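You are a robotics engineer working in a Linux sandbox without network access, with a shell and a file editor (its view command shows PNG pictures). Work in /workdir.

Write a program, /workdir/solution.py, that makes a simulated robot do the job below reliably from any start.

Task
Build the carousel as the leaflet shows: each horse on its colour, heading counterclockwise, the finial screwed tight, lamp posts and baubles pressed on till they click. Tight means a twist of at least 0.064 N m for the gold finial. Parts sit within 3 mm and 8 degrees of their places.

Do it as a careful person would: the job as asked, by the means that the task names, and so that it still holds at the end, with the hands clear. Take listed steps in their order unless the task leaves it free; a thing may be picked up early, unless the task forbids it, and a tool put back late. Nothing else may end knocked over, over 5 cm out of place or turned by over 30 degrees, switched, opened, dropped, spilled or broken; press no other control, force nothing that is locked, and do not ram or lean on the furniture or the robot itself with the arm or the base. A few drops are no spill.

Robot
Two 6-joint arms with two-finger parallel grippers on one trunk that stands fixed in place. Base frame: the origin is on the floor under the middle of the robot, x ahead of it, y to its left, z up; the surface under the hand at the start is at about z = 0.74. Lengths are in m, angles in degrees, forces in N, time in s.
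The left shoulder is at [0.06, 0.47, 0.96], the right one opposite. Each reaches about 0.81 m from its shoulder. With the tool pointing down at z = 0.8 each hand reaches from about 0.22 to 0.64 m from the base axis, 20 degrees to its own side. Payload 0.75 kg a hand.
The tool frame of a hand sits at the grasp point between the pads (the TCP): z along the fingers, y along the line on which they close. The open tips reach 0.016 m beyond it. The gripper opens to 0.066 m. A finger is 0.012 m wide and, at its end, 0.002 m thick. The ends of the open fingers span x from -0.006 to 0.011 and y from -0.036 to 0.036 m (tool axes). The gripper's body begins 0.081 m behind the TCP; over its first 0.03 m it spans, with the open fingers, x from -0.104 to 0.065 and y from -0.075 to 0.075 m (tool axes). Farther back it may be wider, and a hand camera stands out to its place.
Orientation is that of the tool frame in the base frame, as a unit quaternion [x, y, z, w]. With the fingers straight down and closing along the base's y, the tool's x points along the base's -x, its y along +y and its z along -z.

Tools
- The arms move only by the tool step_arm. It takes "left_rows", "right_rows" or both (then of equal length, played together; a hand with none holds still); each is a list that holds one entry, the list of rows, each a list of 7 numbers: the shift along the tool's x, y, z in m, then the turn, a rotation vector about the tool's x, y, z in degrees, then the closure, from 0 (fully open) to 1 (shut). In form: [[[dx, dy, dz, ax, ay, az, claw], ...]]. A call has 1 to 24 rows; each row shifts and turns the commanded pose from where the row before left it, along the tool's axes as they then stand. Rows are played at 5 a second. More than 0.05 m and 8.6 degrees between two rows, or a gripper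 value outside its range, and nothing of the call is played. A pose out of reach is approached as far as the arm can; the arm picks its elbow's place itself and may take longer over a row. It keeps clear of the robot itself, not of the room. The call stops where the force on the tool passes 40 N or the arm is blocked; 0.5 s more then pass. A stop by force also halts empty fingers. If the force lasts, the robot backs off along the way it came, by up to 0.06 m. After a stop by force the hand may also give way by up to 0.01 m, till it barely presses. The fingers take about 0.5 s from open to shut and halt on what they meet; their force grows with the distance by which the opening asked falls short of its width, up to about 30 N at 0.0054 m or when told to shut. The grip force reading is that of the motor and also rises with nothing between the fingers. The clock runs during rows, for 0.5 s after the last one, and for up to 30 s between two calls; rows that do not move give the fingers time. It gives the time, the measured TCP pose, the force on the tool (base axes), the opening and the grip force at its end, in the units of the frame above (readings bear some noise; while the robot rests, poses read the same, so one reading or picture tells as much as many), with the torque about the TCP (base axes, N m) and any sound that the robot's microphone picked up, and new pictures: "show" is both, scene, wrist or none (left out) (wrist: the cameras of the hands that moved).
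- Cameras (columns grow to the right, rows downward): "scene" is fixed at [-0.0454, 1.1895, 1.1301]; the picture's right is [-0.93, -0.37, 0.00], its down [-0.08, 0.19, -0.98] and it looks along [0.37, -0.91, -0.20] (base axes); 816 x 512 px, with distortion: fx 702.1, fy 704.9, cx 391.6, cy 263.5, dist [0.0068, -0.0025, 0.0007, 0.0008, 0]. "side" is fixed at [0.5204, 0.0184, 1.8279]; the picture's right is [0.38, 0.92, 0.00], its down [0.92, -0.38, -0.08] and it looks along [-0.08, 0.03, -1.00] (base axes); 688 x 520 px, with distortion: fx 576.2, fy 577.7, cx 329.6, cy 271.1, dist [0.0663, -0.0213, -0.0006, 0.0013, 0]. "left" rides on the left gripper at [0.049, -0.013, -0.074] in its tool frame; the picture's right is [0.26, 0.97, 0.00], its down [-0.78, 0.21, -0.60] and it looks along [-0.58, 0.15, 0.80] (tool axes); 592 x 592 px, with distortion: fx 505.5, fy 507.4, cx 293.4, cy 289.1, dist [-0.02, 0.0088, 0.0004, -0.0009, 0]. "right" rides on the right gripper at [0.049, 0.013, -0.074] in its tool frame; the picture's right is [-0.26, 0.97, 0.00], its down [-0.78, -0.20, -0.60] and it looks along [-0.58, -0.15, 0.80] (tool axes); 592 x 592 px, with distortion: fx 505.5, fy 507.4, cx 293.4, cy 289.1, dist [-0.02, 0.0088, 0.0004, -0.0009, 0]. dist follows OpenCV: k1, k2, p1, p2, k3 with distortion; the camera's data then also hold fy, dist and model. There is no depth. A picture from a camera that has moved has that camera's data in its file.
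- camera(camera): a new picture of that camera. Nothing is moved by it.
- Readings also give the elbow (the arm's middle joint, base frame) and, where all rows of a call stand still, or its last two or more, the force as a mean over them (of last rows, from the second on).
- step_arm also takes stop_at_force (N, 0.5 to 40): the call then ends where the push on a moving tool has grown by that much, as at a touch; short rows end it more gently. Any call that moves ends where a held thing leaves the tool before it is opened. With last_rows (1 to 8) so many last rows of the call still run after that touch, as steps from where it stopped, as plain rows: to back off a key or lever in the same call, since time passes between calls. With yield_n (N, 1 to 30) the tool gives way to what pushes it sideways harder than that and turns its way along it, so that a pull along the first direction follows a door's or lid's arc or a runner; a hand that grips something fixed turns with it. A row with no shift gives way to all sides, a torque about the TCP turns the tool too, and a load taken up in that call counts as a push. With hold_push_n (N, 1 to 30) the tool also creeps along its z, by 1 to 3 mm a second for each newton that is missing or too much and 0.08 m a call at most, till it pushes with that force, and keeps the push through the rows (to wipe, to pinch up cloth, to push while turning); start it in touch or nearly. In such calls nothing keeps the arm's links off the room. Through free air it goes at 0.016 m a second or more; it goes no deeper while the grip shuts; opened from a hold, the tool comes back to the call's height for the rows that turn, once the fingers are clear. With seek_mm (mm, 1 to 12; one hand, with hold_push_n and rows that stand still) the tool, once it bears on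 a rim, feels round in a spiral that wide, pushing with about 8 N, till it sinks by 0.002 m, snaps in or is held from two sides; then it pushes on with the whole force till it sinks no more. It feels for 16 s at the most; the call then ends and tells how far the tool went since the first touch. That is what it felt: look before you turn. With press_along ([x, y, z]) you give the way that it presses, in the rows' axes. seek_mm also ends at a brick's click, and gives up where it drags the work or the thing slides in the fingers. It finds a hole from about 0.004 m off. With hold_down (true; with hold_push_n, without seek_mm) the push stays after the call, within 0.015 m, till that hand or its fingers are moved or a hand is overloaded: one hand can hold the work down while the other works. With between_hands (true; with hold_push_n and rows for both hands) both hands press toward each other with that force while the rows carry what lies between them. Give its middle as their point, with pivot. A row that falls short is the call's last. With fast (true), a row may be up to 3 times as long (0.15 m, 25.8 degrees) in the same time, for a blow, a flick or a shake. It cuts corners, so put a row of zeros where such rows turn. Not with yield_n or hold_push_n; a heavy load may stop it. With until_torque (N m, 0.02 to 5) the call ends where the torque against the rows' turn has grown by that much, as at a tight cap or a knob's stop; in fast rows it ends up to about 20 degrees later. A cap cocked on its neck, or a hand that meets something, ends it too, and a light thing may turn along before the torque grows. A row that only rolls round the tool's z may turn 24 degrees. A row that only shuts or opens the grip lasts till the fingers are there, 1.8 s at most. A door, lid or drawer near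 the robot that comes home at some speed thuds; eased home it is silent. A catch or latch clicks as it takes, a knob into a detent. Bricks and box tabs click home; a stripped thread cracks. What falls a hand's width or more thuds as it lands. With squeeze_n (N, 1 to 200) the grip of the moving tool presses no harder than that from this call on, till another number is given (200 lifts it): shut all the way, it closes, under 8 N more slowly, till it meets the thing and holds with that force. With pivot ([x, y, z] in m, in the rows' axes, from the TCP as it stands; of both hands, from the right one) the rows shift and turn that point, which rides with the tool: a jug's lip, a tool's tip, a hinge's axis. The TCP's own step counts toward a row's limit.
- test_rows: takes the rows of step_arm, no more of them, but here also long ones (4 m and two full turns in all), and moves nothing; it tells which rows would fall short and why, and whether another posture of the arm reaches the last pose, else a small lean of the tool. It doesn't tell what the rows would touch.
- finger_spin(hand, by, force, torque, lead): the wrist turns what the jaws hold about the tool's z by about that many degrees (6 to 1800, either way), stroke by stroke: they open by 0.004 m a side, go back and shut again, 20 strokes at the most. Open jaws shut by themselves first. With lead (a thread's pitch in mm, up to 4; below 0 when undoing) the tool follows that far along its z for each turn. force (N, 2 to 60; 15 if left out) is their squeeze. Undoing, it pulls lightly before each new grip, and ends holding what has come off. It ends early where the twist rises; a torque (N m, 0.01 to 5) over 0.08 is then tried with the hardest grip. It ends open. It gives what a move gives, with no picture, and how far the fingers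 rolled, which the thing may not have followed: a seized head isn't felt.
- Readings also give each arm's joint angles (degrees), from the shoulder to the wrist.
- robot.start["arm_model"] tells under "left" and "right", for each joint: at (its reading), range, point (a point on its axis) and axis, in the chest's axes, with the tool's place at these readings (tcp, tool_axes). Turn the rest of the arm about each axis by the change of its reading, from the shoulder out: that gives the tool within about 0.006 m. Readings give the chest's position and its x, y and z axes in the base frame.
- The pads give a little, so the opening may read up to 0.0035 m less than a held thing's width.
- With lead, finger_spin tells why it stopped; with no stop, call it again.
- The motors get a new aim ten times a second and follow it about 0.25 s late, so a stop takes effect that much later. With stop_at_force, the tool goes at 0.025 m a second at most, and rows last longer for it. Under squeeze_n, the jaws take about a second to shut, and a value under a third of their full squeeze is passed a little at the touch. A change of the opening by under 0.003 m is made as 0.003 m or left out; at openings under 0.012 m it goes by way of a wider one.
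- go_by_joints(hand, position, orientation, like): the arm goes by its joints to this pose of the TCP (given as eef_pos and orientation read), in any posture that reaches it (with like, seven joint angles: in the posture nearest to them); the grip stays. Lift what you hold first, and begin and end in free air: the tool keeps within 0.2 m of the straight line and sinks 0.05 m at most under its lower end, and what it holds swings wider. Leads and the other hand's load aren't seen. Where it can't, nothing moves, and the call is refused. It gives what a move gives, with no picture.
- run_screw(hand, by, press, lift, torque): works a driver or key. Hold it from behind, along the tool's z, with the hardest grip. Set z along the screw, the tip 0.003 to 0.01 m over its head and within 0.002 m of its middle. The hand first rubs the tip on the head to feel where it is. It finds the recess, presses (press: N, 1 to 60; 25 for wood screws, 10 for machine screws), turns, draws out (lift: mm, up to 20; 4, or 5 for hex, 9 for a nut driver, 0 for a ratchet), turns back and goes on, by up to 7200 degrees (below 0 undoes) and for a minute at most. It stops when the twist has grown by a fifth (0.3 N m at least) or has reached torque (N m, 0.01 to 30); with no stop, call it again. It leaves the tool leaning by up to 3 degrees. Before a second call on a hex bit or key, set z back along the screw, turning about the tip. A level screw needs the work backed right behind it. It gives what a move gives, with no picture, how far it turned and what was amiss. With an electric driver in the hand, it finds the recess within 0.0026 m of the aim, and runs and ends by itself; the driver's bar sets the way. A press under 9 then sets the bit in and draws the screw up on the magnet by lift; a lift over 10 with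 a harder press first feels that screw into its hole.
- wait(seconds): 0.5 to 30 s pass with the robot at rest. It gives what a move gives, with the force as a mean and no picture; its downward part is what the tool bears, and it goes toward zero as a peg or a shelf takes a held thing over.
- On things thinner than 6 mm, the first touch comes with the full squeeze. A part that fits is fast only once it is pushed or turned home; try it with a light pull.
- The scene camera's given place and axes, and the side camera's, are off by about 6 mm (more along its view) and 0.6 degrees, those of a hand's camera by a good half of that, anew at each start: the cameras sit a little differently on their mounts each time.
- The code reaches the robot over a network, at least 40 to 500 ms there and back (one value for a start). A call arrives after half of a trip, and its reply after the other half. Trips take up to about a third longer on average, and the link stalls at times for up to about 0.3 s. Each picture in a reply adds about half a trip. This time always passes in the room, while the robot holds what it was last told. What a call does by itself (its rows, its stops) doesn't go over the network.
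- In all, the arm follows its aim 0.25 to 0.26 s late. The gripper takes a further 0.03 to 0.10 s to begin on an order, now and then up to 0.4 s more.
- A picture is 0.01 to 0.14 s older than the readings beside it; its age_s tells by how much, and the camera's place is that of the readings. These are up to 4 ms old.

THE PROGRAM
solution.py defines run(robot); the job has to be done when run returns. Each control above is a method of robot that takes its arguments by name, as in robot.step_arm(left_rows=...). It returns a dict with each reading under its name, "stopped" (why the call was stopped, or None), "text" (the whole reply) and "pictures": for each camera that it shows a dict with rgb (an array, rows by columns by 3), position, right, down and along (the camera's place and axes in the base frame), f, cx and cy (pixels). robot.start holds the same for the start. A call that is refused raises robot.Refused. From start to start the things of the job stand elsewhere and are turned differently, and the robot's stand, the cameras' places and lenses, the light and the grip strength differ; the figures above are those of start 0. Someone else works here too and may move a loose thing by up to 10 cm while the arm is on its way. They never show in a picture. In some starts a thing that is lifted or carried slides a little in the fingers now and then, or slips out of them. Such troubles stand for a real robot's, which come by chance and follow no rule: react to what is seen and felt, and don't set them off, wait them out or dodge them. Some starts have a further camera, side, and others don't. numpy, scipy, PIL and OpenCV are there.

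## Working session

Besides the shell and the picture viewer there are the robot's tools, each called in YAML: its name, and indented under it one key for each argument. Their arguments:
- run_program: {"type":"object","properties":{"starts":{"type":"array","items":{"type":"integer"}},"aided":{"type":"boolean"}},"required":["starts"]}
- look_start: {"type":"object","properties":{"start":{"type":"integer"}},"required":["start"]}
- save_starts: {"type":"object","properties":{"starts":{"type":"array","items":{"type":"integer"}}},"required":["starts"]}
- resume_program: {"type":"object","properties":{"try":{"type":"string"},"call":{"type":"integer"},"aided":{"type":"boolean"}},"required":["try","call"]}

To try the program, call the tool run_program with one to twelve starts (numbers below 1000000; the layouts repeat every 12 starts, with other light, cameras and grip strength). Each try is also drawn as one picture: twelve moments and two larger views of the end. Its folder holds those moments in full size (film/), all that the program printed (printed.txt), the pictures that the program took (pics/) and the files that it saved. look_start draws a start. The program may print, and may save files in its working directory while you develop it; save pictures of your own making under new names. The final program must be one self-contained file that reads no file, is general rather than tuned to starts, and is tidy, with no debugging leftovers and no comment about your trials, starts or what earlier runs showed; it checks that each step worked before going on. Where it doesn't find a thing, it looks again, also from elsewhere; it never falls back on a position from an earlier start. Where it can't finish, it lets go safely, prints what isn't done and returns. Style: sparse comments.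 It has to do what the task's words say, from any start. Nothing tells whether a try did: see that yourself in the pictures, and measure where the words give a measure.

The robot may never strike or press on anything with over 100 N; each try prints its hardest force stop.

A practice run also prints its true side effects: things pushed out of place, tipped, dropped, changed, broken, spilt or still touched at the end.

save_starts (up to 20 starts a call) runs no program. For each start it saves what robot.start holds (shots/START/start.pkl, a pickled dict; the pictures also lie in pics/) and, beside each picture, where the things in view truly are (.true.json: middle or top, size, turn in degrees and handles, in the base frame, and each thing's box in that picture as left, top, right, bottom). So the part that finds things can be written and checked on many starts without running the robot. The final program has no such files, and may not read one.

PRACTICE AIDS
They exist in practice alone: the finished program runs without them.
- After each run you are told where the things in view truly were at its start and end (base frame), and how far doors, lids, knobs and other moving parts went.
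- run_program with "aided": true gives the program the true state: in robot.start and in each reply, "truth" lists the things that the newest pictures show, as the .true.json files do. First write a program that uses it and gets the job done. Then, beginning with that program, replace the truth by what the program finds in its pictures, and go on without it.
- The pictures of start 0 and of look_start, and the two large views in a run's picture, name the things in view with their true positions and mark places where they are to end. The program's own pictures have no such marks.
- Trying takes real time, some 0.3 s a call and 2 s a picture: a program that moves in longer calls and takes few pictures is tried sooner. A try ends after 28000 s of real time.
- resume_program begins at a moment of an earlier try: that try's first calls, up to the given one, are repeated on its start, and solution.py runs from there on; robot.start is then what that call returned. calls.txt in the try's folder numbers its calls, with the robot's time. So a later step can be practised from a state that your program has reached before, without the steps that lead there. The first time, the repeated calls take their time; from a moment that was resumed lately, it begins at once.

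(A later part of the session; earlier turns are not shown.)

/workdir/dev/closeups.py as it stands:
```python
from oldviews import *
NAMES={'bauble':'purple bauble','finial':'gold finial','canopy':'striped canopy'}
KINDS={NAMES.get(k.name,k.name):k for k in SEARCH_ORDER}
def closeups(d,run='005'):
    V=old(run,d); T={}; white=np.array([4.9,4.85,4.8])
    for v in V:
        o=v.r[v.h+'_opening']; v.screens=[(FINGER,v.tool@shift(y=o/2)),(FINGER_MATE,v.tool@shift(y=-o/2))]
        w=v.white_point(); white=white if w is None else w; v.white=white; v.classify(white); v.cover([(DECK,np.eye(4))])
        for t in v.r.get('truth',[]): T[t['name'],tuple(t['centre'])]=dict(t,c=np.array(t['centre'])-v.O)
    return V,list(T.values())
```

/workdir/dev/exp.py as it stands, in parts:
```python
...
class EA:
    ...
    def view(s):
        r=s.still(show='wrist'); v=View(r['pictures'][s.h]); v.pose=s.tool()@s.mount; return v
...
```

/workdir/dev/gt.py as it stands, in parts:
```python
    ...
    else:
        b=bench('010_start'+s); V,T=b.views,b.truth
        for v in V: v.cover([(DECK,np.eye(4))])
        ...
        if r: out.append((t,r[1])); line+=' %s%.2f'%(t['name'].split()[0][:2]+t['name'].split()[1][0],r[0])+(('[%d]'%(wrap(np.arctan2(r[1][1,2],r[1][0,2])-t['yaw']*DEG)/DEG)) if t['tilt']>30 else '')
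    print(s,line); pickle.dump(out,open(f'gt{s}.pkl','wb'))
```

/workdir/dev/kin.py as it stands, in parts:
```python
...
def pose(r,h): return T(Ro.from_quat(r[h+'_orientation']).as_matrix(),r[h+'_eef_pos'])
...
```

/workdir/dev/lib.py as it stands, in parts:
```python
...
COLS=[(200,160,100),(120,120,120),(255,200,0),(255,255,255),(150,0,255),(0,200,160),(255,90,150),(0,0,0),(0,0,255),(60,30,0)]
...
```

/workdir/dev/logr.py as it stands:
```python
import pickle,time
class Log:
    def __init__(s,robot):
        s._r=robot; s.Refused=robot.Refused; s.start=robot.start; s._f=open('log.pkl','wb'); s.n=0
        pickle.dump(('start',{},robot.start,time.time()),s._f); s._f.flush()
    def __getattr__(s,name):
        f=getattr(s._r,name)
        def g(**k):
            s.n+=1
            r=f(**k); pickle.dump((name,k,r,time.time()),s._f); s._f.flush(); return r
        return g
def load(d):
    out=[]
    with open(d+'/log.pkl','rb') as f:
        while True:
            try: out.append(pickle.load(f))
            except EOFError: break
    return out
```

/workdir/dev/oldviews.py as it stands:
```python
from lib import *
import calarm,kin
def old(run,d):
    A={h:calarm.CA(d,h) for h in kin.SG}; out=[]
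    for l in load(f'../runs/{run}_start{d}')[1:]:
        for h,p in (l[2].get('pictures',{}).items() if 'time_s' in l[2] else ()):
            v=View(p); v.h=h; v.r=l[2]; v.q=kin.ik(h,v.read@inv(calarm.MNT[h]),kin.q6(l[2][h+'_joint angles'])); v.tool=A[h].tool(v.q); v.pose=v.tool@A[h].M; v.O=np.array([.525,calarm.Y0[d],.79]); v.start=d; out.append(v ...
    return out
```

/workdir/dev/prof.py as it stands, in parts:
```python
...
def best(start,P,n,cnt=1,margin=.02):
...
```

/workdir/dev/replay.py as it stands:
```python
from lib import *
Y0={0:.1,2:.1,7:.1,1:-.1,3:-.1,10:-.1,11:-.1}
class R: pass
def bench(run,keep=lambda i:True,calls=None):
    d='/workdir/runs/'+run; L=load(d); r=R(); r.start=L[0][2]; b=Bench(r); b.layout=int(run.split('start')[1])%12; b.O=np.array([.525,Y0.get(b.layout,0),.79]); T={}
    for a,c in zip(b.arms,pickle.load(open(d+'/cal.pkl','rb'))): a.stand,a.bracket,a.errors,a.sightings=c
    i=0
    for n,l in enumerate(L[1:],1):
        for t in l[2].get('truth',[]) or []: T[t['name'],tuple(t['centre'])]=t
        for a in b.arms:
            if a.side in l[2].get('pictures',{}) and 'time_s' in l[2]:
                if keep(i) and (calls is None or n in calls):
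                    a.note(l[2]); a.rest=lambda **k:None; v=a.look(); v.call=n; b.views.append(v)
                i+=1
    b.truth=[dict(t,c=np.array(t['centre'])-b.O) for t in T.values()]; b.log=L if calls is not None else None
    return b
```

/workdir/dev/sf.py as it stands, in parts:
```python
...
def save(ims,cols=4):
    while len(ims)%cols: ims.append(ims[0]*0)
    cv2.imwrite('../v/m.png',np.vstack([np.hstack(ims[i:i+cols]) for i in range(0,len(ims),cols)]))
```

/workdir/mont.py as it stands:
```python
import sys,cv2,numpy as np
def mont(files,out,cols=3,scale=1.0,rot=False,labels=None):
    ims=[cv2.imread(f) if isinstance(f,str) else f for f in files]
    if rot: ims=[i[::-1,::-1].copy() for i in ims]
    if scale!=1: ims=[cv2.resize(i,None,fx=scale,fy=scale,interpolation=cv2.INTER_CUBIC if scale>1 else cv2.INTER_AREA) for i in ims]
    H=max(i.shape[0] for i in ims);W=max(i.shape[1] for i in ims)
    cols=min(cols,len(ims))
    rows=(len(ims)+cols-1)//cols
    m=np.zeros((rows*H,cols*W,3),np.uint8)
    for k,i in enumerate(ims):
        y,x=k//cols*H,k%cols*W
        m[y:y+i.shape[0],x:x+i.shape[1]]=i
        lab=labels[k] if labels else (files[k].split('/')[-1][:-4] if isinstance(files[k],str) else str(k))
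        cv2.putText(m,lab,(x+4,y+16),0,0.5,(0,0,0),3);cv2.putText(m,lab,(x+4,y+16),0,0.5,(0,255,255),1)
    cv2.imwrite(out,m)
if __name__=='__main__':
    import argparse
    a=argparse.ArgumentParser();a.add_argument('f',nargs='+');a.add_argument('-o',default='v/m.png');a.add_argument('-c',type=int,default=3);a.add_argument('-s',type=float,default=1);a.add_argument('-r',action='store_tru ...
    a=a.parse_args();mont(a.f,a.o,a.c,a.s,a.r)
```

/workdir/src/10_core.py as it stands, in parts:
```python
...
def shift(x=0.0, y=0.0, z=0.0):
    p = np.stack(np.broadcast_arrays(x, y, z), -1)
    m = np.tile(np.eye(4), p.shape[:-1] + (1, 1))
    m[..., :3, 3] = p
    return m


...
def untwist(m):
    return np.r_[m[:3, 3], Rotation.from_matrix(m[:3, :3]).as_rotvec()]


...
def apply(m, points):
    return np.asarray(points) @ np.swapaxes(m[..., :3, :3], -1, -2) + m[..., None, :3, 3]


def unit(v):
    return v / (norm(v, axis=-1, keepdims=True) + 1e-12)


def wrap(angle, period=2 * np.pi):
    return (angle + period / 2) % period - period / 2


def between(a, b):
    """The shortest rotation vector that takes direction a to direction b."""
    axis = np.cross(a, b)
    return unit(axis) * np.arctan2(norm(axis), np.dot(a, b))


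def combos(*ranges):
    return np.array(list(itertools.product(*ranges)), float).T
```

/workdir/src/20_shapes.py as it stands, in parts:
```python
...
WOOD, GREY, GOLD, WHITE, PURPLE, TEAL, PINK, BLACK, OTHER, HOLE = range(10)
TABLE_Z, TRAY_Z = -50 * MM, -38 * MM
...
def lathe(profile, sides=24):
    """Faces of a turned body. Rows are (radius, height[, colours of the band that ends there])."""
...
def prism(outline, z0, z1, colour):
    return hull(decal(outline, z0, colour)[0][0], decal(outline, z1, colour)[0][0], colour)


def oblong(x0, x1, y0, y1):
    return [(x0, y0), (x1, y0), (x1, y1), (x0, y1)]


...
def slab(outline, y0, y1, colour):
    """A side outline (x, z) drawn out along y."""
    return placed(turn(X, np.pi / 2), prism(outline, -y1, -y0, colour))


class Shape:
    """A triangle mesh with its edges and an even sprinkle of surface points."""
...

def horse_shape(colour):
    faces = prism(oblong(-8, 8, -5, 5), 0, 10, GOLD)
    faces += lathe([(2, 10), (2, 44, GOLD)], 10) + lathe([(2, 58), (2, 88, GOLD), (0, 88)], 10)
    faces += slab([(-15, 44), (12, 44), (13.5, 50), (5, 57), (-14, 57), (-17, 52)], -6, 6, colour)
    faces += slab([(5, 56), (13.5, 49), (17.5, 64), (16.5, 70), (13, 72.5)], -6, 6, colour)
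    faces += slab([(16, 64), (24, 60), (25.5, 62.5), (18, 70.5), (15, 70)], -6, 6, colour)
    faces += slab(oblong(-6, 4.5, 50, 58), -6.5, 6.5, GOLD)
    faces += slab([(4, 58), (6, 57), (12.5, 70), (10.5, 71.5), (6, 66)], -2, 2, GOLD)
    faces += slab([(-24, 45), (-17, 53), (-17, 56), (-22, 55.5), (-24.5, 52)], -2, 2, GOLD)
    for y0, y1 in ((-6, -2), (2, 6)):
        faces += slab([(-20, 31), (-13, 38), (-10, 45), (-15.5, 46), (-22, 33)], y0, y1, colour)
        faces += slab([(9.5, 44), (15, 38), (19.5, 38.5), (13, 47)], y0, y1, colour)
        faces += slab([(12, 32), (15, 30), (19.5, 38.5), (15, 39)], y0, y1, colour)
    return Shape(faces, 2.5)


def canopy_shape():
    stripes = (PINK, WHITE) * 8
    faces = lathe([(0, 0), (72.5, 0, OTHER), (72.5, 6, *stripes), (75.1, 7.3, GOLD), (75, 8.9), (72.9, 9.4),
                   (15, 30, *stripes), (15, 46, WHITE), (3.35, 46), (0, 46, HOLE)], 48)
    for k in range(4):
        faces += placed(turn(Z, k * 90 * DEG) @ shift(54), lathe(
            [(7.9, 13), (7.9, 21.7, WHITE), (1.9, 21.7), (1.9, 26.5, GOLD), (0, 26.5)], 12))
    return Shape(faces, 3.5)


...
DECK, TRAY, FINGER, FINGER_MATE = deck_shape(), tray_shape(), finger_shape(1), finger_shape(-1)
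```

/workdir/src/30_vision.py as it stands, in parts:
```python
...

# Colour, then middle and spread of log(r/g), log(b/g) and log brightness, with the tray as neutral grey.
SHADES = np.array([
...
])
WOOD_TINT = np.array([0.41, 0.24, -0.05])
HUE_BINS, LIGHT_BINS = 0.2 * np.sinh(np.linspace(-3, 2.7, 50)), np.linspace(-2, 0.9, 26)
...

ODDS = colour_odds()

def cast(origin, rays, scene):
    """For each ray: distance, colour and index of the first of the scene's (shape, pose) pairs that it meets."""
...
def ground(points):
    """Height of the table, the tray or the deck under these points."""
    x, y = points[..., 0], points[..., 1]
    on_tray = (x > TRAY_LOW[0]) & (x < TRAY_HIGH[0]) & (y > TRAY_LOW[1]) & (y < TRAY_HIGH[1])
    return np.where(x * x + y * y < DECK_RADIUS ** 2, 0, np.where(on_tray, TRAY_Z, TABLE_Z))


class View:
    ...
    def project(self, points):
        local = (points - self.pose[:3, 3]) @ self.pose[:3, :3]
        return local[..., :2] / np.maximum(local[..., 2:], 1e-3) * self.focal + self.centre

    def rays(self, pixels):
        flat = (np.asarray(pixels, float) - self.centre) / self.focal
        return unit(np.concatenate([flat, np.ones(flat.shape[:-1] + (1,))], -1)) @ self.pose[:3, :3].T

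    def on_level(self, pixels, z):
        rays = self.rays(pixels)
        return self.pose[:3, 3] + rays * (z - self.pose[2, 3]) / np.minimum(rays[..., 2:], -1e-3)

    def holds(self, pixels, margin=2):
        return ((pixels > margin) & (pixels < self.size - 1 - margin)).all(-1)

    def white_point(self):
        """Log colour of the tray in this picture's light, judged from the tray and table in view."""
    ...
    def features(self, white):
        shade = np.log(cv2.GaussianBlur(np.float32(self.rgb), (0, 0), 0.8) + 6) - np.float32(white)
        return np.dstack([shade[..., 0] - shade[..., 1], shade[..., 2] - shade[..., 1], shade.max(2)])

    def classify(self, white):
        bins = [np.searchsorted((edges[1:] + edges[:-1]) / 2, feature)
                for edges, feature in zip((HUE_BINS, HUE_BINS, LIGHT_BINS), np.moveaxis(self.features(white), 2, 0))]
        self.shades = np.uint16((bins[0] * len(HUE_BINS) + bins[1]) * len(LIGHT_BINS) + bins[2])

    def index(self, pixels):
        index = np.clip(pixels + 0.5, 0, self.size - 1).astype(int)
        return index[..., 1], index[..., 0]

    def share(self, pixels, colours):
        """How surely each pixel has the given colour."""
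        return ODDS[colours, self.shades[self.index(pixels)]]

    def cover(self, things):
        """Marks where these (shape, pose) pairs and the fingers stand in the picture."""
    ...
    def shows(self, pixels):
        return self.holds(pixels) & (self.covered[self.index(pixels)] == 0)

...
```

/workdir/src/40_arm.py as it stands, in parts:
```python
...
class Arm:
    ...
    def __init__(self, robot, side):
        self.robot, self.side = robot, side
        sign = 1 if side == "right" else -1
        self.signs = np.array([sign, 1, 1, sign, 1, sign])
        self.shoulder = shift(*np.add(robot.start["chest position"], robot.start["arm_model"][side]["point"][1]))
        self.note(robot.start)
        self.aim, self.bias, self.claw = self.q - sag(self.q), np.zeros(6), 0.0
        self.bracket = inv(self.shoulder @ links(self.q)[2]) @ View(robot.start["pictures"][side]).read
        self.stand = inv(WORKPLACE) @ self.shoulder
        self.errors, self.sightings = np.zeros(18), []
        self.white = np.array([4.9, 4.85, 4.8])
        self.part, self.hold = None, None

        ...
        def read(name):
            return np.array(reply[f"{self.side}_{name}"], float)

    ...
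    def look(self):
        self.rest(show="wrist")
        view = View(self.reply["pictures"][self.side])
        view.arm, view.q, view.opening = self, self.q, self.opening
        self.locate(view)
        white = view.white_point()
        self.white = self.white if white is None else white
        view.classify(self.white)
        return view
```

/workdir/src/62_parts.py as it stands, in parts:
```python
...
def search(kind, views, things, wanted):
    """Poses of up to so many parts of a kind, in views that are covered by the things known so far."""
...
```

View /workdir/v/m.png

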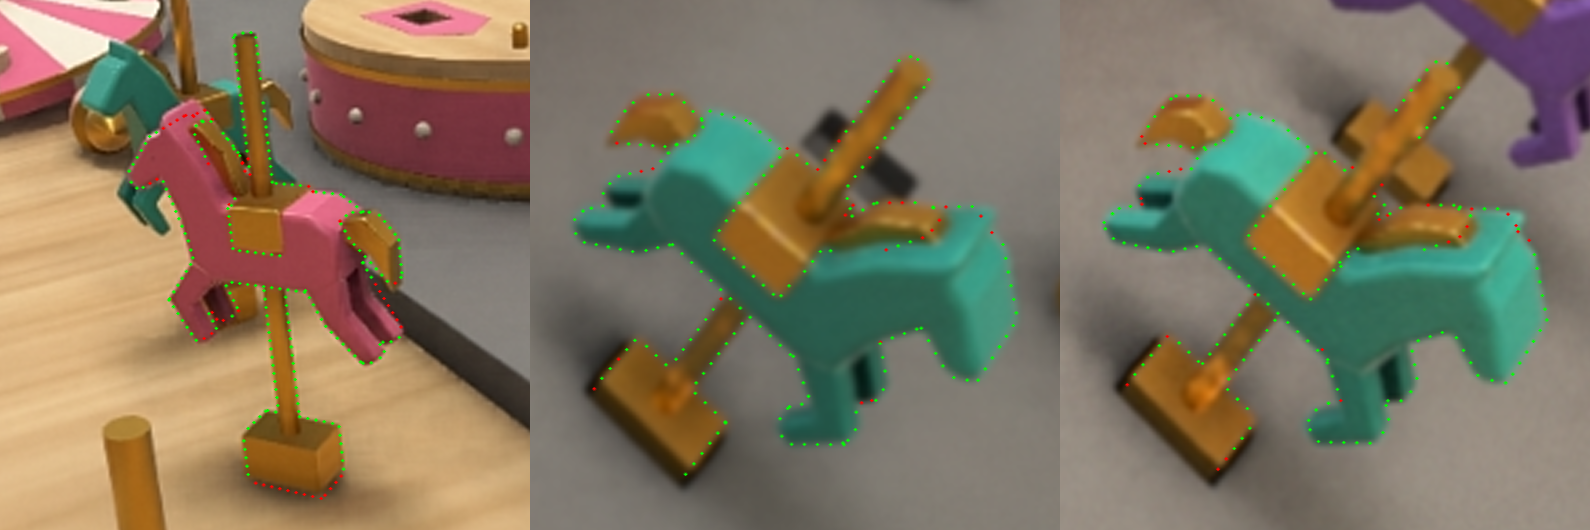

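```bash
cd /workdir; python3 - <<'E'
s=open('src/20_shapes.py').read()
a=s.index('def horse_shape'); b=s.index('def canopy_shape')
s=s[:a]+'''def horse_shape(colour):
    faces = prism(oblong(-8, 8, -4.9, 4.9), 0, 10.3, GOLD)
    faces += lathe([(1.95, 10.3), (1.95, 44, GOLD)], 10) + lathe([(1.95, 58), (1.95, 88, GOLD), (0, 88)], 10)
    faces += slab([(-15.3, 43.3), (12.4, 43.2), (13.3, 50), (5, 57.4), (-12.5, 57.2), (-17, 54)], -6, 6, colour)
    faces += slab([(4, 56), (13.3, 50), (17.6, 63), (16.7, 70.6), (14, 72), (9.6, 65.6)], -6, 6, colour)
    faces += slab([(16.6, 63), (23, 59.5), (25.4, 62), (18.7, 70.3), (15, 70)], -6, 6, colour)
    faces += slab(oblong(-6.5, 3.6, 50, 58), -6.5, 6.5, GOLD)
    faces += slab([(3.6, 58), (7, 58), (12, 71), (9.9, 71), (5.4, 65)], -2, 2, GOLD)
    faces += slab([(-24.9, 44.7), (-17.7, 52.4), (-16, 55.7), (-21, 56.3), (-24.8, 51.8)], -2, 2, GOLD)
    for y0, y1 in ((-6, -2.2), (2.2, 6)):
        faces += slab([(-19.8, 31), (-13.2, 37.3), (-9.4, 45), (-14.5, 46), (-22.4, 31.6)], y0, y1, colour)
        faces += slab([(8.2, 44), (15.3, 37.8), (19.7, 37.6), (12.7, 47)], y0, y1, colour)
        faces += slab([(12.4, 30.8), (14.8, 30), (19.7, 37.6), (15.3, 37.8)], y0, y1, colour)
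    return Shape(faces, 2.5)


'''+s[b:]
open('src/20_shapes.py','w').write(s)
E
cd dev; export OMP_NUM_THREADS=1 OPENBLAS_NUM_THREADS=1; (python3 gt.py c0 0 1 2 3 4 5 & python3 gt.py c1 6 7 8 9 10 11; wait) >/dev/null
cat > lab.py <<'E'
from gt import *
out=[]
for s in sys.argv[2:]:
    b=bench('010_start'+s); G=pickle.load(open(f'gt{s}.pkl','rb')); rng=np.random.default_rng(0); white={}
    scene=[(KINDS[t['name']].shape,p) for t,p in G]
    for n,v in enumerate(b.views):
        w=v.white_point(); w=white.get(v.arm.side) if w is None else w; white[v.arm.side]=w; F=v.features(w)
        px=[rng.uniform(5,586,(500,2))]+[v.project(apply(p,sh.points[:60])) for sh,p in scene]+[v.project(DECK.points[DECK.points[:,2]>-.001][:200])]
        px=np.round(np.concatenate(px)); px=px[v.holds(px,4)]; sc=scene+[(DECK,np.eye(4)),(TRAY,np.eye(4))]+v.screens
        L=[]; 
        for d in ((0,0),(2,0),(-2,0),(0,2),(0,-2)):
            far,c,wh=cast(v.pose[:3,3],v.rays(px+d),sc); P=v.on_level(px+d,TABLE_Z)
            bare=(c<0)&(P[:,0]>-.28)&(P[:,0]<.15)&(np.abs(P[:,1])<.36); c=np.where(bare,WOOD,c); L.append(c)
            if d==(0,0): W=wh
        L=np.array(L); ok=(L==L[0]).all(0)&(L[0]>=0)&(L[0]!=OTHER); i=v.index(px[ok])
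        out.append(np.c_[F[i],L[0][ok],v.rgb[i],np.full(ok.sum(),int(s)),np.full(ok.sum(),n),np.where(W[ok]<len(scene),W[ok],-2),np.tile(w,(ok.sum(),1))])
np.save(sys.argv[1],np.concatenate(out))
E
time (python3 lab.py labA 0 1 2 3 4 5 & python3 lab.py labB 6 7 8 9 10 11; wait)
cat > lab2.py <<'E'
from lib import *
D=np.r_[np.load('labA.npy'),np.load('labB.npy')]; N='WOOD GREY GOLD WHITE PURPLE TEAL PINK BLACK OTHER HOLE'.split()
def plot(a,b,ra,rb):
    im=np.full((700,700,3),235,np.uint8); rng=np.random.default_rng(0); idx=rng.permutation(np.concatenate([rng.choice(np.flatnonzero(D[:,3]==c),4000) for c in range(8)]))
    C=list(COLS); C[WHITE]=(0,90,255); C[WOOD]=(200,30,30)
    for d in D[idx]:
        x=int((d[a]-ra[0])/(ra[1]-ra[0])*700); y=int(700-(d[b]-rb[0])/(rb[1]-rb[0])*700)
        if 0<=x<700 and 0<=y<700: im[y,x]=C[int(d[3])][::-1]
    return im
print([(N[c],int((D[:,3]==c).sum())) for c in range(10)])
cv2.imwrite('../v/m.png',np.hstack([plot(0,1,(-.2,.7),(-1.4,.3)),plot(1,2,(-1.4,.3),(-1.5,1))]))
for s in range(12):
    d=D[D[:,7]==s]; print(s,'white pt sd',d[:,10:13].std(0),'mean',d[:,10:13].mean(0),'wood',np.median(d[d[:,3]==WOOD,:3],0),'white',np.median(d[d[:,3]==WHITE,:3],0))
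E
rm -f ../v/m.png; python3 lab2.py
```

```text
[('WOOD', 82188), ('GREY', 49417), ('GOLD', 28001), ('WHITE', 21743), ('PURPLE', 25843), ('TEAL', 7057), ('PINK', 8777), ('BLACK', 58333), ('OTHER', 0), ('HOLE', 2707)]
0 white pt sd [0.04 0.04 0.04] mean [4.94 4.89 4.84] wood [ 0.15 -0.28  0.51] white [ 0.03 -0.13  0.56]
1 white pt sd [0.05 0.06 0.07] mean [5.01 4.97 4.93] wood [ 0.14 -0.27  0.49] white [ 0.01 -0.09  0.52]
2 white pt sd [0.06 0.06 0.06] mean [4.91 4.86 4.78] wood [ 0.15 -0.28  0.51] white [ 0.03 -0.12  0.56]
3 white pt sd [0.07 0.06 0.06] mean [4.85 4.81 4.75] wood [ 0.16 -0.29  0.51] white [ 0.04 -0.11  0.57]
4 white pt sd [0.07 0.05 0.05] mean [4.98 4.93 4.87] wood [ 0.15 -0.27  0.49] white [ 0.01 -0.1   0.53]
5 white pt sd [0.05 0.05 0.05] mean [5.01 4.97 4.92] wood [ 0.15 -0.27  0.49] white [ 0.   -0.09  0.53]
6 white pt sd [0.07 0.07 0.07] mean [4.84 4.77 4.68] wood [ 0.16 -0.29  0.52] white [ 0.04 -0.12  0.56]
7 white pt sd [0.04 0.05 0.04] mean [4.96 4.93 4.87] wood [ 0.16 -0.28  0.51] white [ 0.02 -0.1   0.57]
8 white pt sd [0.08 0.07 0.08] mean [4.85 4.83 4.77] wood [ 0.16 -0.28  0.5 ] white [ 0.03 -0.09  0.58]
9 white pt sd [0.06 0.06 0.06] mean [4.91 4.86 4.81] wood [ 0.15 -0.28  0.51] white [ 0.03 -0.1   0.52]
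10 white pt sd [0.07 0.07 0.07] mean [4.83 4.82 4.78] wood [ 0.16 -0.29  0.52] white [ 0.04 -0.13  0.55]
11 white pt sd [0.05 0.05 0.06] mean [4.89 4.84 4.79] wood [ 0.16 -0.28  0.52] white [ 0.05 -0.13  0.58]
real	0m25.539s
user	0m49.687s
sys	0m0.674s
```

View /workdir/v/m.png

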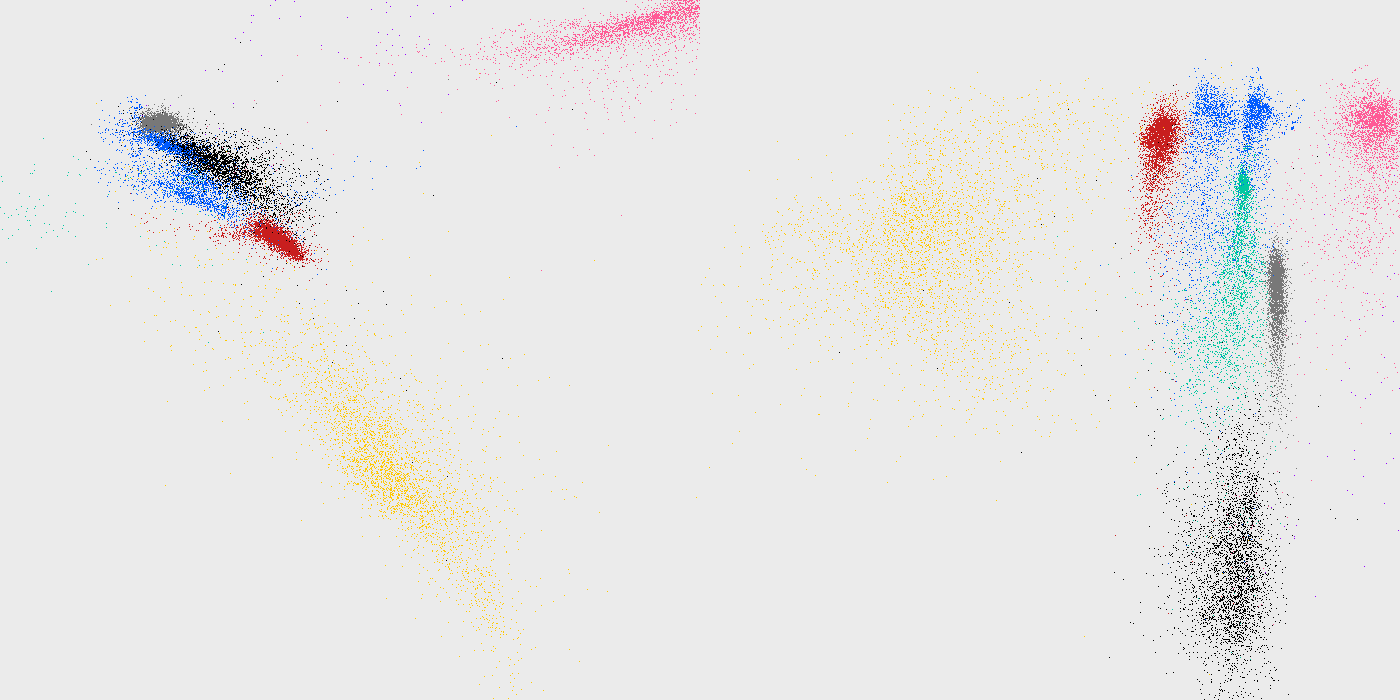

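```bash
cd /workdir/dev; cat > lab3.py <<'E'
from closeups import *
D=np.r_[np.load('labA.npy'),np.load('labB.npy')]; N='WOOD GREY GOLD WHITE PURPLE TEAL PINK BLACK OTHER HOLE'.split()
L=np.log(D[:,4:7]+6); tint=[]
for s in (0,3,6):
    row=[]
    for n in range(36):
        m=(D[:,7]==s)&(D[:,8]==n); g=L[m&(D[:,3]==GREY)]; w=L[m&(D[:,3]==WOOD)&(D[:,9]==-2)]; k=L[m&(D[:,3]==BLACK)]
        if len(g)>30 and len(w)>30: row.append(np.r_[np.median(g,0),np.median(w,0)]); tint.append(np.median(w,0)-np.median(g,0))
    row=np.array(row); print(s,'tray g',row[:,1],'\n  wood g',row[:,4], '\n r-b',row[:,0]-row[:,2])
print(np.median(tint,0),np.std(tint,0))
for d in '01':
    V,T=closeups(d); print([(v.h[0],*np.round(v.white,2)) for v in V])
E
python3 lab3.py | sed 's/np.float64//g'
```

```text
0 tray g [4.82 4.86 4.89 4.88 4.89 4.89 4.84 4.88 4.79 4.84 4.81 4.84 4.82 4.76 4.94 4.91 4.86 4.89 4.86 4.87 4.9  4.91 4.88 4.88 4.93 4.75] 
  wood g [5.17 5.33 5.29 5.33 5.32 5.27 5.24 5.31 5.26 5.28 5.07 5.32 5.21 5.35 5.31 5.27 5.24 5.28 5.27 5.26 5.28 5.3  5.24 5.25 5.35 5.23] 
 r-b [0.13 0.12 0.13 0.12 0.11 0.13 0.12 0.12 0.11 0.12 0.12 0.12 0.12 0.08 0.07 0.07 0.07 0.07 0.07 0.08 0.08 0.07 0.07 0.07 0.07 0.08]
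3 tray g [4.69 4.86 4.78 4.92 4.87 4.8  4.92 4.81 4.93 4.84 4.81 4.73 4.81 4.76 4.75 4.79 4.8  4.71 4.78 4.84 4.81 4.78 4.78 4.67 4.73 4.64] 
  wood g [5.24 5.25 5.21 5.3  5.25 5.24 5.29 5.25 5.32 5.25 5.12 5.13 5.22 5.07 5.18 5.17 5.19 5.14 5.17 5.2  5.22 5.15 5.18 4.93 5.18 5.23] 
 r-b [0.14 0.14 0.13 0.13 0.13 0.12 0.13 0.13 0.12 0.13 0.13 0.14 0.14 0.05 0.07 0.07 0.07 0.06 0.06 0.06 0.07 0.06 0.06 0.07 0.07 0.06]
6 tray g [4.83 4.88 4.76 4.87 4.83 4.77 4.83 4.87 4.76 4.78 4.67 4.82 4.65 4.74 4.77 4.76 4.73 4.77 4.69 4.72 4.6  4.71 4.79 4.52 4.67 4.53] 
  wood g [5.16 5.28 5.18 5.26 5.22 5.21 5.21 5.26 5.25 5.19 5.12 5.28 5.23 5.11 5.17 5.18 5.11 5.15 5.09 5.14 5.   5.06 5.18 5.03 5.14 5.02] 
 r-b [0.18 0.17 0.18 0.17 0.16 0.16 0.17 0.17 0.17 0.17 0.17 0.16 0.17 0.16 0.15 0.15 0.15 0.16 0.15 0.15 0.15 0.15 0.16 0.16 0.17 0.17]
[0.56 0.4  0.12] [0.05 0.06 0.06]
[('r', (4.8), (4.76), (4.69)), ('r', (4.96), (4.94), (4.9)), ('r', (4.97), (4.95), (4.93)), ('r', (4.91), (4.88), (4.83)), ('l', (4.95), (4.87), (4.8)), ('l', (4.75), (4.65), (4.61)), ('l', (4.88), (4.81), (4.78)), ('l', (4.78), (4.7), (4.64)), ('l', (4.82), (4.75), (4.69)), ('l', (4.88), (4.8), (4.75)), ('l', (5.02), (4.9), (4.92)), ('l', (4.97), (4.9), (4.87))]
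[('r', (4.97), (4.95), (4.89)), ('r', (4.92), (4.91), (4.88)), ('r', (5.0), (4.98), (4.94)), ('r', (5.05), (5.02), (4.98)), ('r', (4.93), (4.9), (4.85)), ('r', (5.08), (5.06), (5.01)), ('r', (4.92), (4.9), (4.85)), ('r', (4.84), (4.81), (4.76)), ('r', (5.04), (5.01), (4.97)), ('l', (4.95), (4.91), (4.85)), ('l', (4.94), (4.89), (4.84)), ('l', (4.86), (4.82), (4.75)), ('l', (4.93), (4.9), (4.83))]
```

```bash
cd /workdir; python3 - <<'E'
s=open('src/30_vision.py').read()
s=s.replace("WOOD_TINT = np.array([0.41, 0.24, -0.05])","WOOD_TINT = np.array([0.56, 0.4, 0.12])")
open('src/30_vision.py','w').write(s)
s=open('src/40_arm.py').read()
s=s.replace("        self.white = np.array([4.9, 4.85, 4.8])\n","        self.whites = []\n")
s=s.replace("""        self.white = self.white if white is None else white
        view.classify(self.white)
""","""        if white is not None and self.part is None:
            self.whites.append(white)
        view.classify(np.median(self.whites or [(4.9, 4.85, 4.8)], 0))
""")
open('src/40_arm.py','w').write(s)
s=open('dev/lab.py').read()
s=s.replace("w=v.white_point(); w=white.get(v.arm.side) if w is None else w; white[v.arm.side]=w;","w=np.median(v.arm.whites,0);")
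open('dev/lab.py','w').write(s)
E
cd dev; export OMP_NUM_THREADS=1 OPENBLAS_NUM_THREADS=1; (python3 lab.py labA 0 1 2 3 4 5 & python3 lab.py labB 6 7 8 9 10 11; wait)
cat > lab4.py <<'E'
from lib import *
D=np.r_[np.load('labA.npy'),np.load('labB.npy')]; N='WOOD GREY GOLD WHITE PURPLE TEAL PINK BLACK OTHER HOLE'.split()
rng=np.random.default_rng(0); rows=[]
for c,K in ((WOOD,3),(GREY,2),(GOLD,3),(WHITE,3),(PURPLE,2),(TEAL,1),(PINK,1),(BLACK,1)):
    x=D[D[:,3]==c,:3]; x=x[rng.permutation(len(x))[:15000]]; best=None
    for rep in range(4):
        mu=x[rng.integers(len(x),size=K)].copy(); sd=np.tile(x.std(0),(K,1)); pi=np.ones(K)/K
        for it in range(60):
            off=(((x[:,None]-mu)/sd)**2).sum(2); p=pi*(1+off/8)**-5.5/sd.prod(1); tot=p.sum(1,keepdims=True)+.01; r=p/tot; u=r*11/(8+off)
            mu=(u.T@x)/u.sum(0)[:,None]; sd=np.sqrt((u[...,None]*(x[:,None]-mu)**2).sum(0)/r.sum(0)[:,None]+np.array([.018,.018,.07])**2); pi=r.sum(0)/r.sum()
        if best is None or np.log(tot).mean()>best[0]: best=(np.log(tot).mean(),mu,sd,pi)
    for m,s,p in zip(*best[1:]): rows.append((c,p,*m,*s)); print(f"    ({N[c]}, {p:.2f}, "+", ".join(f"{v:.2f}" for v in (*m,*s))+"),")
rows=np.array(rows); x=D[:,:3]; O=np.zeros((len(x),10))
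for c,p,*r in rows: O[:,int(c)]+=p*(1+(((x-r[:3])/r[3:])**2).sum(1)/8)**-5.5/np.prod(r[3:])
O[:,OTHER]=.3; O/=O.sum(1,keepdims=True)
for c in (0,1,2,3,4,5,6,7,9): print(N[c].ljust(7),O[D[:,3]==c].mean(0))
print(np.percentile(D[D[:,3]==HOLE,:3],(10,50,90),axis=0))
E
python3 lab4.py
```

```text
    (WOOD, 0.82, 0.15, -0.28, 0.60, 0.03, 0.03, 0.11),
    (WOOD, 0.00, 0.14, -0.21, -0.63, 0.05, 0.08, 0.32),
    (WOOD, 0.18, 0.17, -0.30, 0.43, 0.02, 0.03, 0.18),
    (GREY, 0.99, 0.00, -0.00, 0.04, 0.02, 0.02, 0.14),
    (GREY, 0.01, 0.07, -0.08, -0.44, 0.04, 0.06, 0.37),
    (GOLD, 0.11, 0.12, -0.50, 0.60, 0.08, 0.15, 0.14),
    (GOLD, 0.61, 0.29, -0.80, 0.21, 0.04, 0.11, 0.25),
    (GOLD, 0.28, 0.39, -1.01, 0.14, 0.05, 0.16, 0.18),
    (WHITE, 0.34, 0.04, -0.16, 0.64, 0.03, 0.04, 0.13),
    (WHITE, 0.46, 0.01, -0.05, 0.65, 0.03, 0.04, 0.13),
    (WHITE, 0.20, 0.09, -0.18, 0.23, 0.05, 0.06, 0.23),
    (PURPLE, 0.21, 0.28, 0.47, 0.17, 0.05, 0.08, 0.37),
    (PURPLE, 0.79, 0.33, 0.60, 0.26, 0.03, 0.04, 0.25),
    (TEAL, 1.00, -0.76, -0.10, 0.17, 0.20, 0.04, 0.25),
    (PINK, 1.00, 0.62, 0.23, 0.61, 0.07, 0.05, 0.15),
    (BLACK, 1.00, 0.08, -0.11, -0.93, 0.05, 0.05, 0.26),
WOOD    [0.97 0.   0.01 0.02 0.   0.   0.   0.   0.   0.  ]
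GREY    [0.   0.98 0.   0.   0.   0.   0.   0.02 0.   0.  ]
GOLD    [0.01 0.   0.94 0.01 0.   0.   0.   0.   0.03 0.  ]
WHITE   [0.04 0.03 0.   0.92 0.   0.   0.   0.01 0.   0.  ]
PURPLE  [0.   0.   0.   0.   0.99 0.   0.   0.   0.01 0.  ]
TEAL    [0.   0.   0.   0.02 0.   0.94 0.   0.01 0.02 0.  ]
PINK    [0.   0.   0.   0.   0.   0.   0.97 0.01 0.02 0.  ]
BLACK   [0.02 0.02 0.   0.01 0.   0.   0.   0.94 0.01 0.  ]
HOLE    [0.18 0.05 0.25 0.13 0.   0.06 0.   0.11 0.22 0.  ]
[[-0.01 -0.46 -0.7 ]
 [ 0.24 -0.32 -0.46]
 [ 0.3  -0.04 -0.01]]
```

```bash
cd /workdir; python3 - <<'E'
s=open('src/30_vision.py').read()
a=s.index('# Colour, then middle'); b=s.index('ODDS = colour_odds()')
s=s[:a]+'''# Colour and its share, then middle and spread of log(r/g), log(b/g) and log brightness, with the tray as neutral grey.
SHADES = np.array([
    (WOOD, 0.75, 0.15, -0.28, 0.58, 0.03, 0.035, 0.12),
    (WOOD, 0.25, 0.17, -0.31, 0.25, 0.03, 0.04, 0.3),
    (GREY, 0.8, 0, 0, 0.03, 0.025, 0.025, 0.15),
    (GREY, 0.2, 0.02, -0.02, -0.3, 0.03, 0.035, 0.2),
    (GOLD, 0.12, 0.12, -0.55, 0.6, 0.08, 0.15, 0.15),
    (GOLD, 0.55, 0.29, -0.8, 0.2, 0.05, 0.12, 0.3),
    (GOLD, 0.33, 0.4, -1, 0.05, 0.07, 0.18, 0.3),
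    (WHITE, 0.35, 0.04, -0.16, 0.62, 0.03, 0.04, 0.15),
    (WHITE, 0.4, 0.01, -0.05, 0.65, 0.03, 0.04, 0.13),
    (WHITE, 0.25, 0.08, -0.16, 0.2, 0.05, 0.06, 0.25),
    (PURPLE, 1, 0.31, 0.55, 0.2, 0.06, 0.1, 0.35),
    (TEAL, 1, -0.7, -0.1, 0.1, 0.25, 0.05, 0.35),
    (PINK, 1, 0.62, 0.2, 0.45, 0.1, 0.08, 0.3),
    (BLACK, 1, 0.08, -0.11, -0.95, 0.06, 0.06, 0.3),
])
WOOD_TINT = np.array([0.56, 0.4, 0.12])
HUE_BINS, LIGHT_BINS = 0.25 * np.sinh(np.linspace(-2.7, 2, 70)), np.linspace(-1.8, 1, 26)


def colour_odds():
    """The odds of each colour for every bin of the three features."""
    features = combos(HUE_BINS, HUE_BINS, LIGHT_BINS).T
    odds = np.zeros((HOLE + 1, len(features)), np.float32)
    for colour, share, *row in SHADES:
        off = (((features - row[:3]) / row[3:]) ** 2).sum(1)
        odds[int(colour)] += share * (1 + off / 8) ** -5.5 / np.prod(row[3:])
    odds[OTHER] += 0.5
    return odds / odds.sum(0)


'''+s[b:]
s=s.replace("self.shades = np.uint16((bins","self.shades = np.int32((bins")
open('src/30_vision.py','w').write(s)
E
cd dev; export OMP_NUM_THREADS=1 OPENBLAS_NUM_THREADS=1; (python3 gt.py c0 0 1 2 3 4 5 & python3 gt.py c1 6 7 8 9 10 11; wait) | cut -c1-60 | head -3
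cat > t10.py <<'E'
from gt import *
for s in sys.argv[1:]:
    b=bench(f'010_start{s}'); things=[(DECK,np.eye(4))]; G=pickle.load(open(f'gt{s}.pkl','rb')); line=''; t0=time.process_time(); res=[]
    for k in SEARCH_ORDER:
        for v in b.views: v.cover(things)
        n=4 if k in(POST,BAUBLE) else 1; f=search(k,b.views,things,n); tr=[(t,p) for t,p in G if KINDS[t['name']] is k]
        line+=' '+''.join(w[:2] for w in k.name.split())+':'
        for p,q in f:
            m=shift(*k.shape.middle); t,g=min(tr,key=lambda x:norm(gap(x[1]@m,p@m)[:3])); e=norm(gap(g@m,p@m)[:3])/MM; a=norm(between(p[:3,2],g[:3,2]))/DEG
            y=abs(wrap(untwist(inv(g)@p)[5],k.period))/DEG if k.period else 0
            line+='%d'%(q*100)+('(e%.0f,a%.0f,y%.0f)'%(e,a,y) if e>2.5 or a>8 or y>6 else '')+','; things.append((k.shape,p)); res.append((k.name,p,q))
        line+='MISS'*(n-len(f))
    print(s,'%.0fs'%(time.process_time()-t0),line); pickle.dump(res,open(f'det{s}.pkl','wb'))
E
(python3 t10.py 0 1 2 3 4 5 & python3 t10.py 6 7 8 9 10 11; wait)
```

```text
c1  gof0.47[-179] lap0.66[90] lap0.68[89] lap0.70[-83] lap0.
6  gof0.78[-179] lap0.68[84] lap0.59[-89] lap0.55[-91] lap0.
7  gof0.85[147] lap0.66[-90] lap0.67[-90] lap0.66[-90] lap0.
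0 18s  ca:64, puho:49, piho:46, teho:54, loco:MISS upco:MISS whho:MISS ba:77,75,70,37(e3,a83,y0), fi:MISS lapo:52,51,48,43,
1 18s  ca:65, puho:49, piho:55, teho:45, loco:MISS upco:MISS whho:MISS ba:65,62(e0,a32,y0),51(e2,a48,y0),26(e1,a85,y0), fi:55, lapo:46,45,40,39,
2 18s  ca:63, puho:50, piho:45, teho:51, loco:MISS upco:MISS whho:MISS ba:74,72,65,47(e2,a41,y0), fi:58, lapo:46,45,43,43,
3 17s  ca:66, puho:54, piho:53, teho:48, loco:MISS upco:MISS whho:MISS ba:72,63(e1,a10,y0),53,46(e2,a42,y0), fi:MISS lapo:58,56,53,42,
4 16s  ca:62, puho:55, piho:51, teho:MISS loco:MISS upco:MISS whho:MISS ba:74,67,53(e1,a25,y0),35(e4,a96,y0), fi:MISS lapo:62,48,48,48,
5 15s  ca:61, puho:57, piho:50, teho:MISS loco:MISS upco:MISS whho:MISS ba:74,74,56(e2,a54,y0),37(e4,a99,y0), fi:31(e13,a99,y0), lapo:63,59,42,40,
6 17s  ca:69, puho:MISS piho:48, teho:MISS loco:MISS upco:MISS whho:MISS ba:76,75,66(e1,a9,y0),41(e2,a48,y0), fi:MISS lapo:48,43,41,39,
7 17s  ca:66, puho:49, piho:55, teho:MISS loco:MISS upco:MISS whho:MISS ba:78,76,64(e1,a13,y0),44(e2,a41,y0), fi:27(e13,a113,y0), lapo:51,50,49,45,
8 17s  ca:63, puho:55, piho:58, teho:56, loco:MISS upco:MISS whho:MISS ba:79,76,54(e2,a54,y0),41(e4,a168,y0), fi:52, lapo:65,50,42,33,
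9 17s  ca:68, puho:43, piho:47, teho:52, loco:MISS upco:MISS whho:MISS ba:77,77,45(e2,a49,y0),26(e6,a85,y0), fi:MISS lapo:62,50,49,37,
10 16s  ca:72, puho:53, piho:46, teho:MISS loco:MISS upco:MISS whho:MISS ba:72,50(e2,a51,y0),42(e2,a41,y0),39(e4,a132,y0), fi:53, lapo:65,54,49,46,
11 19s  ca:70, puho:51, piho:50, teho:MISS loco:MISS upco:MISS whho:MISS ba:79,76,73,44(e3,a85,y0), fi:64, lapo:48,42,39,39,
```

```bash
cd /workdir/dev; cat > t17.py <<'E'
from gt import *
ims=[]
for s in '0369':
    b=bench(f'010_start{s}'); P=FLOOR_PLAN[::3,::3]; g=ground(P); pts=np.dstack([P,g]); bare=0; n=0; col=0
    for v in b.views:
        v.cover([(DECK,np.eye(4))]); px=v.project(pts); sh=v.shows(px)&(unit(v.pose[:3,3]-pts)[...,2]>.4); bare=bare+sh*v.share(px,np.where(g==TRAY_Z,GREY,WOOD)); n=n+sh; col=col+v.rgb[v.index(px)]*sh[...,None]*1.
    m=bare/(n+.5); im=np.uint8(np.dstack([m*255,m*255,np.where(n>0,m*255,90)])); c=np.uint8(col/(n[...,None]+1e-6))[...,::-1]
    ims.append(np.hstack([im[::-1,::-1],c[::-1,::-1]]))
cv2.imwrite('../v/m.png',cv2.resize(np.vstack(ims),None,fx=1.7,fy=1.7))
E
rm -f ../v/m.png; python3 t17.py
```

```text
(no output)
```

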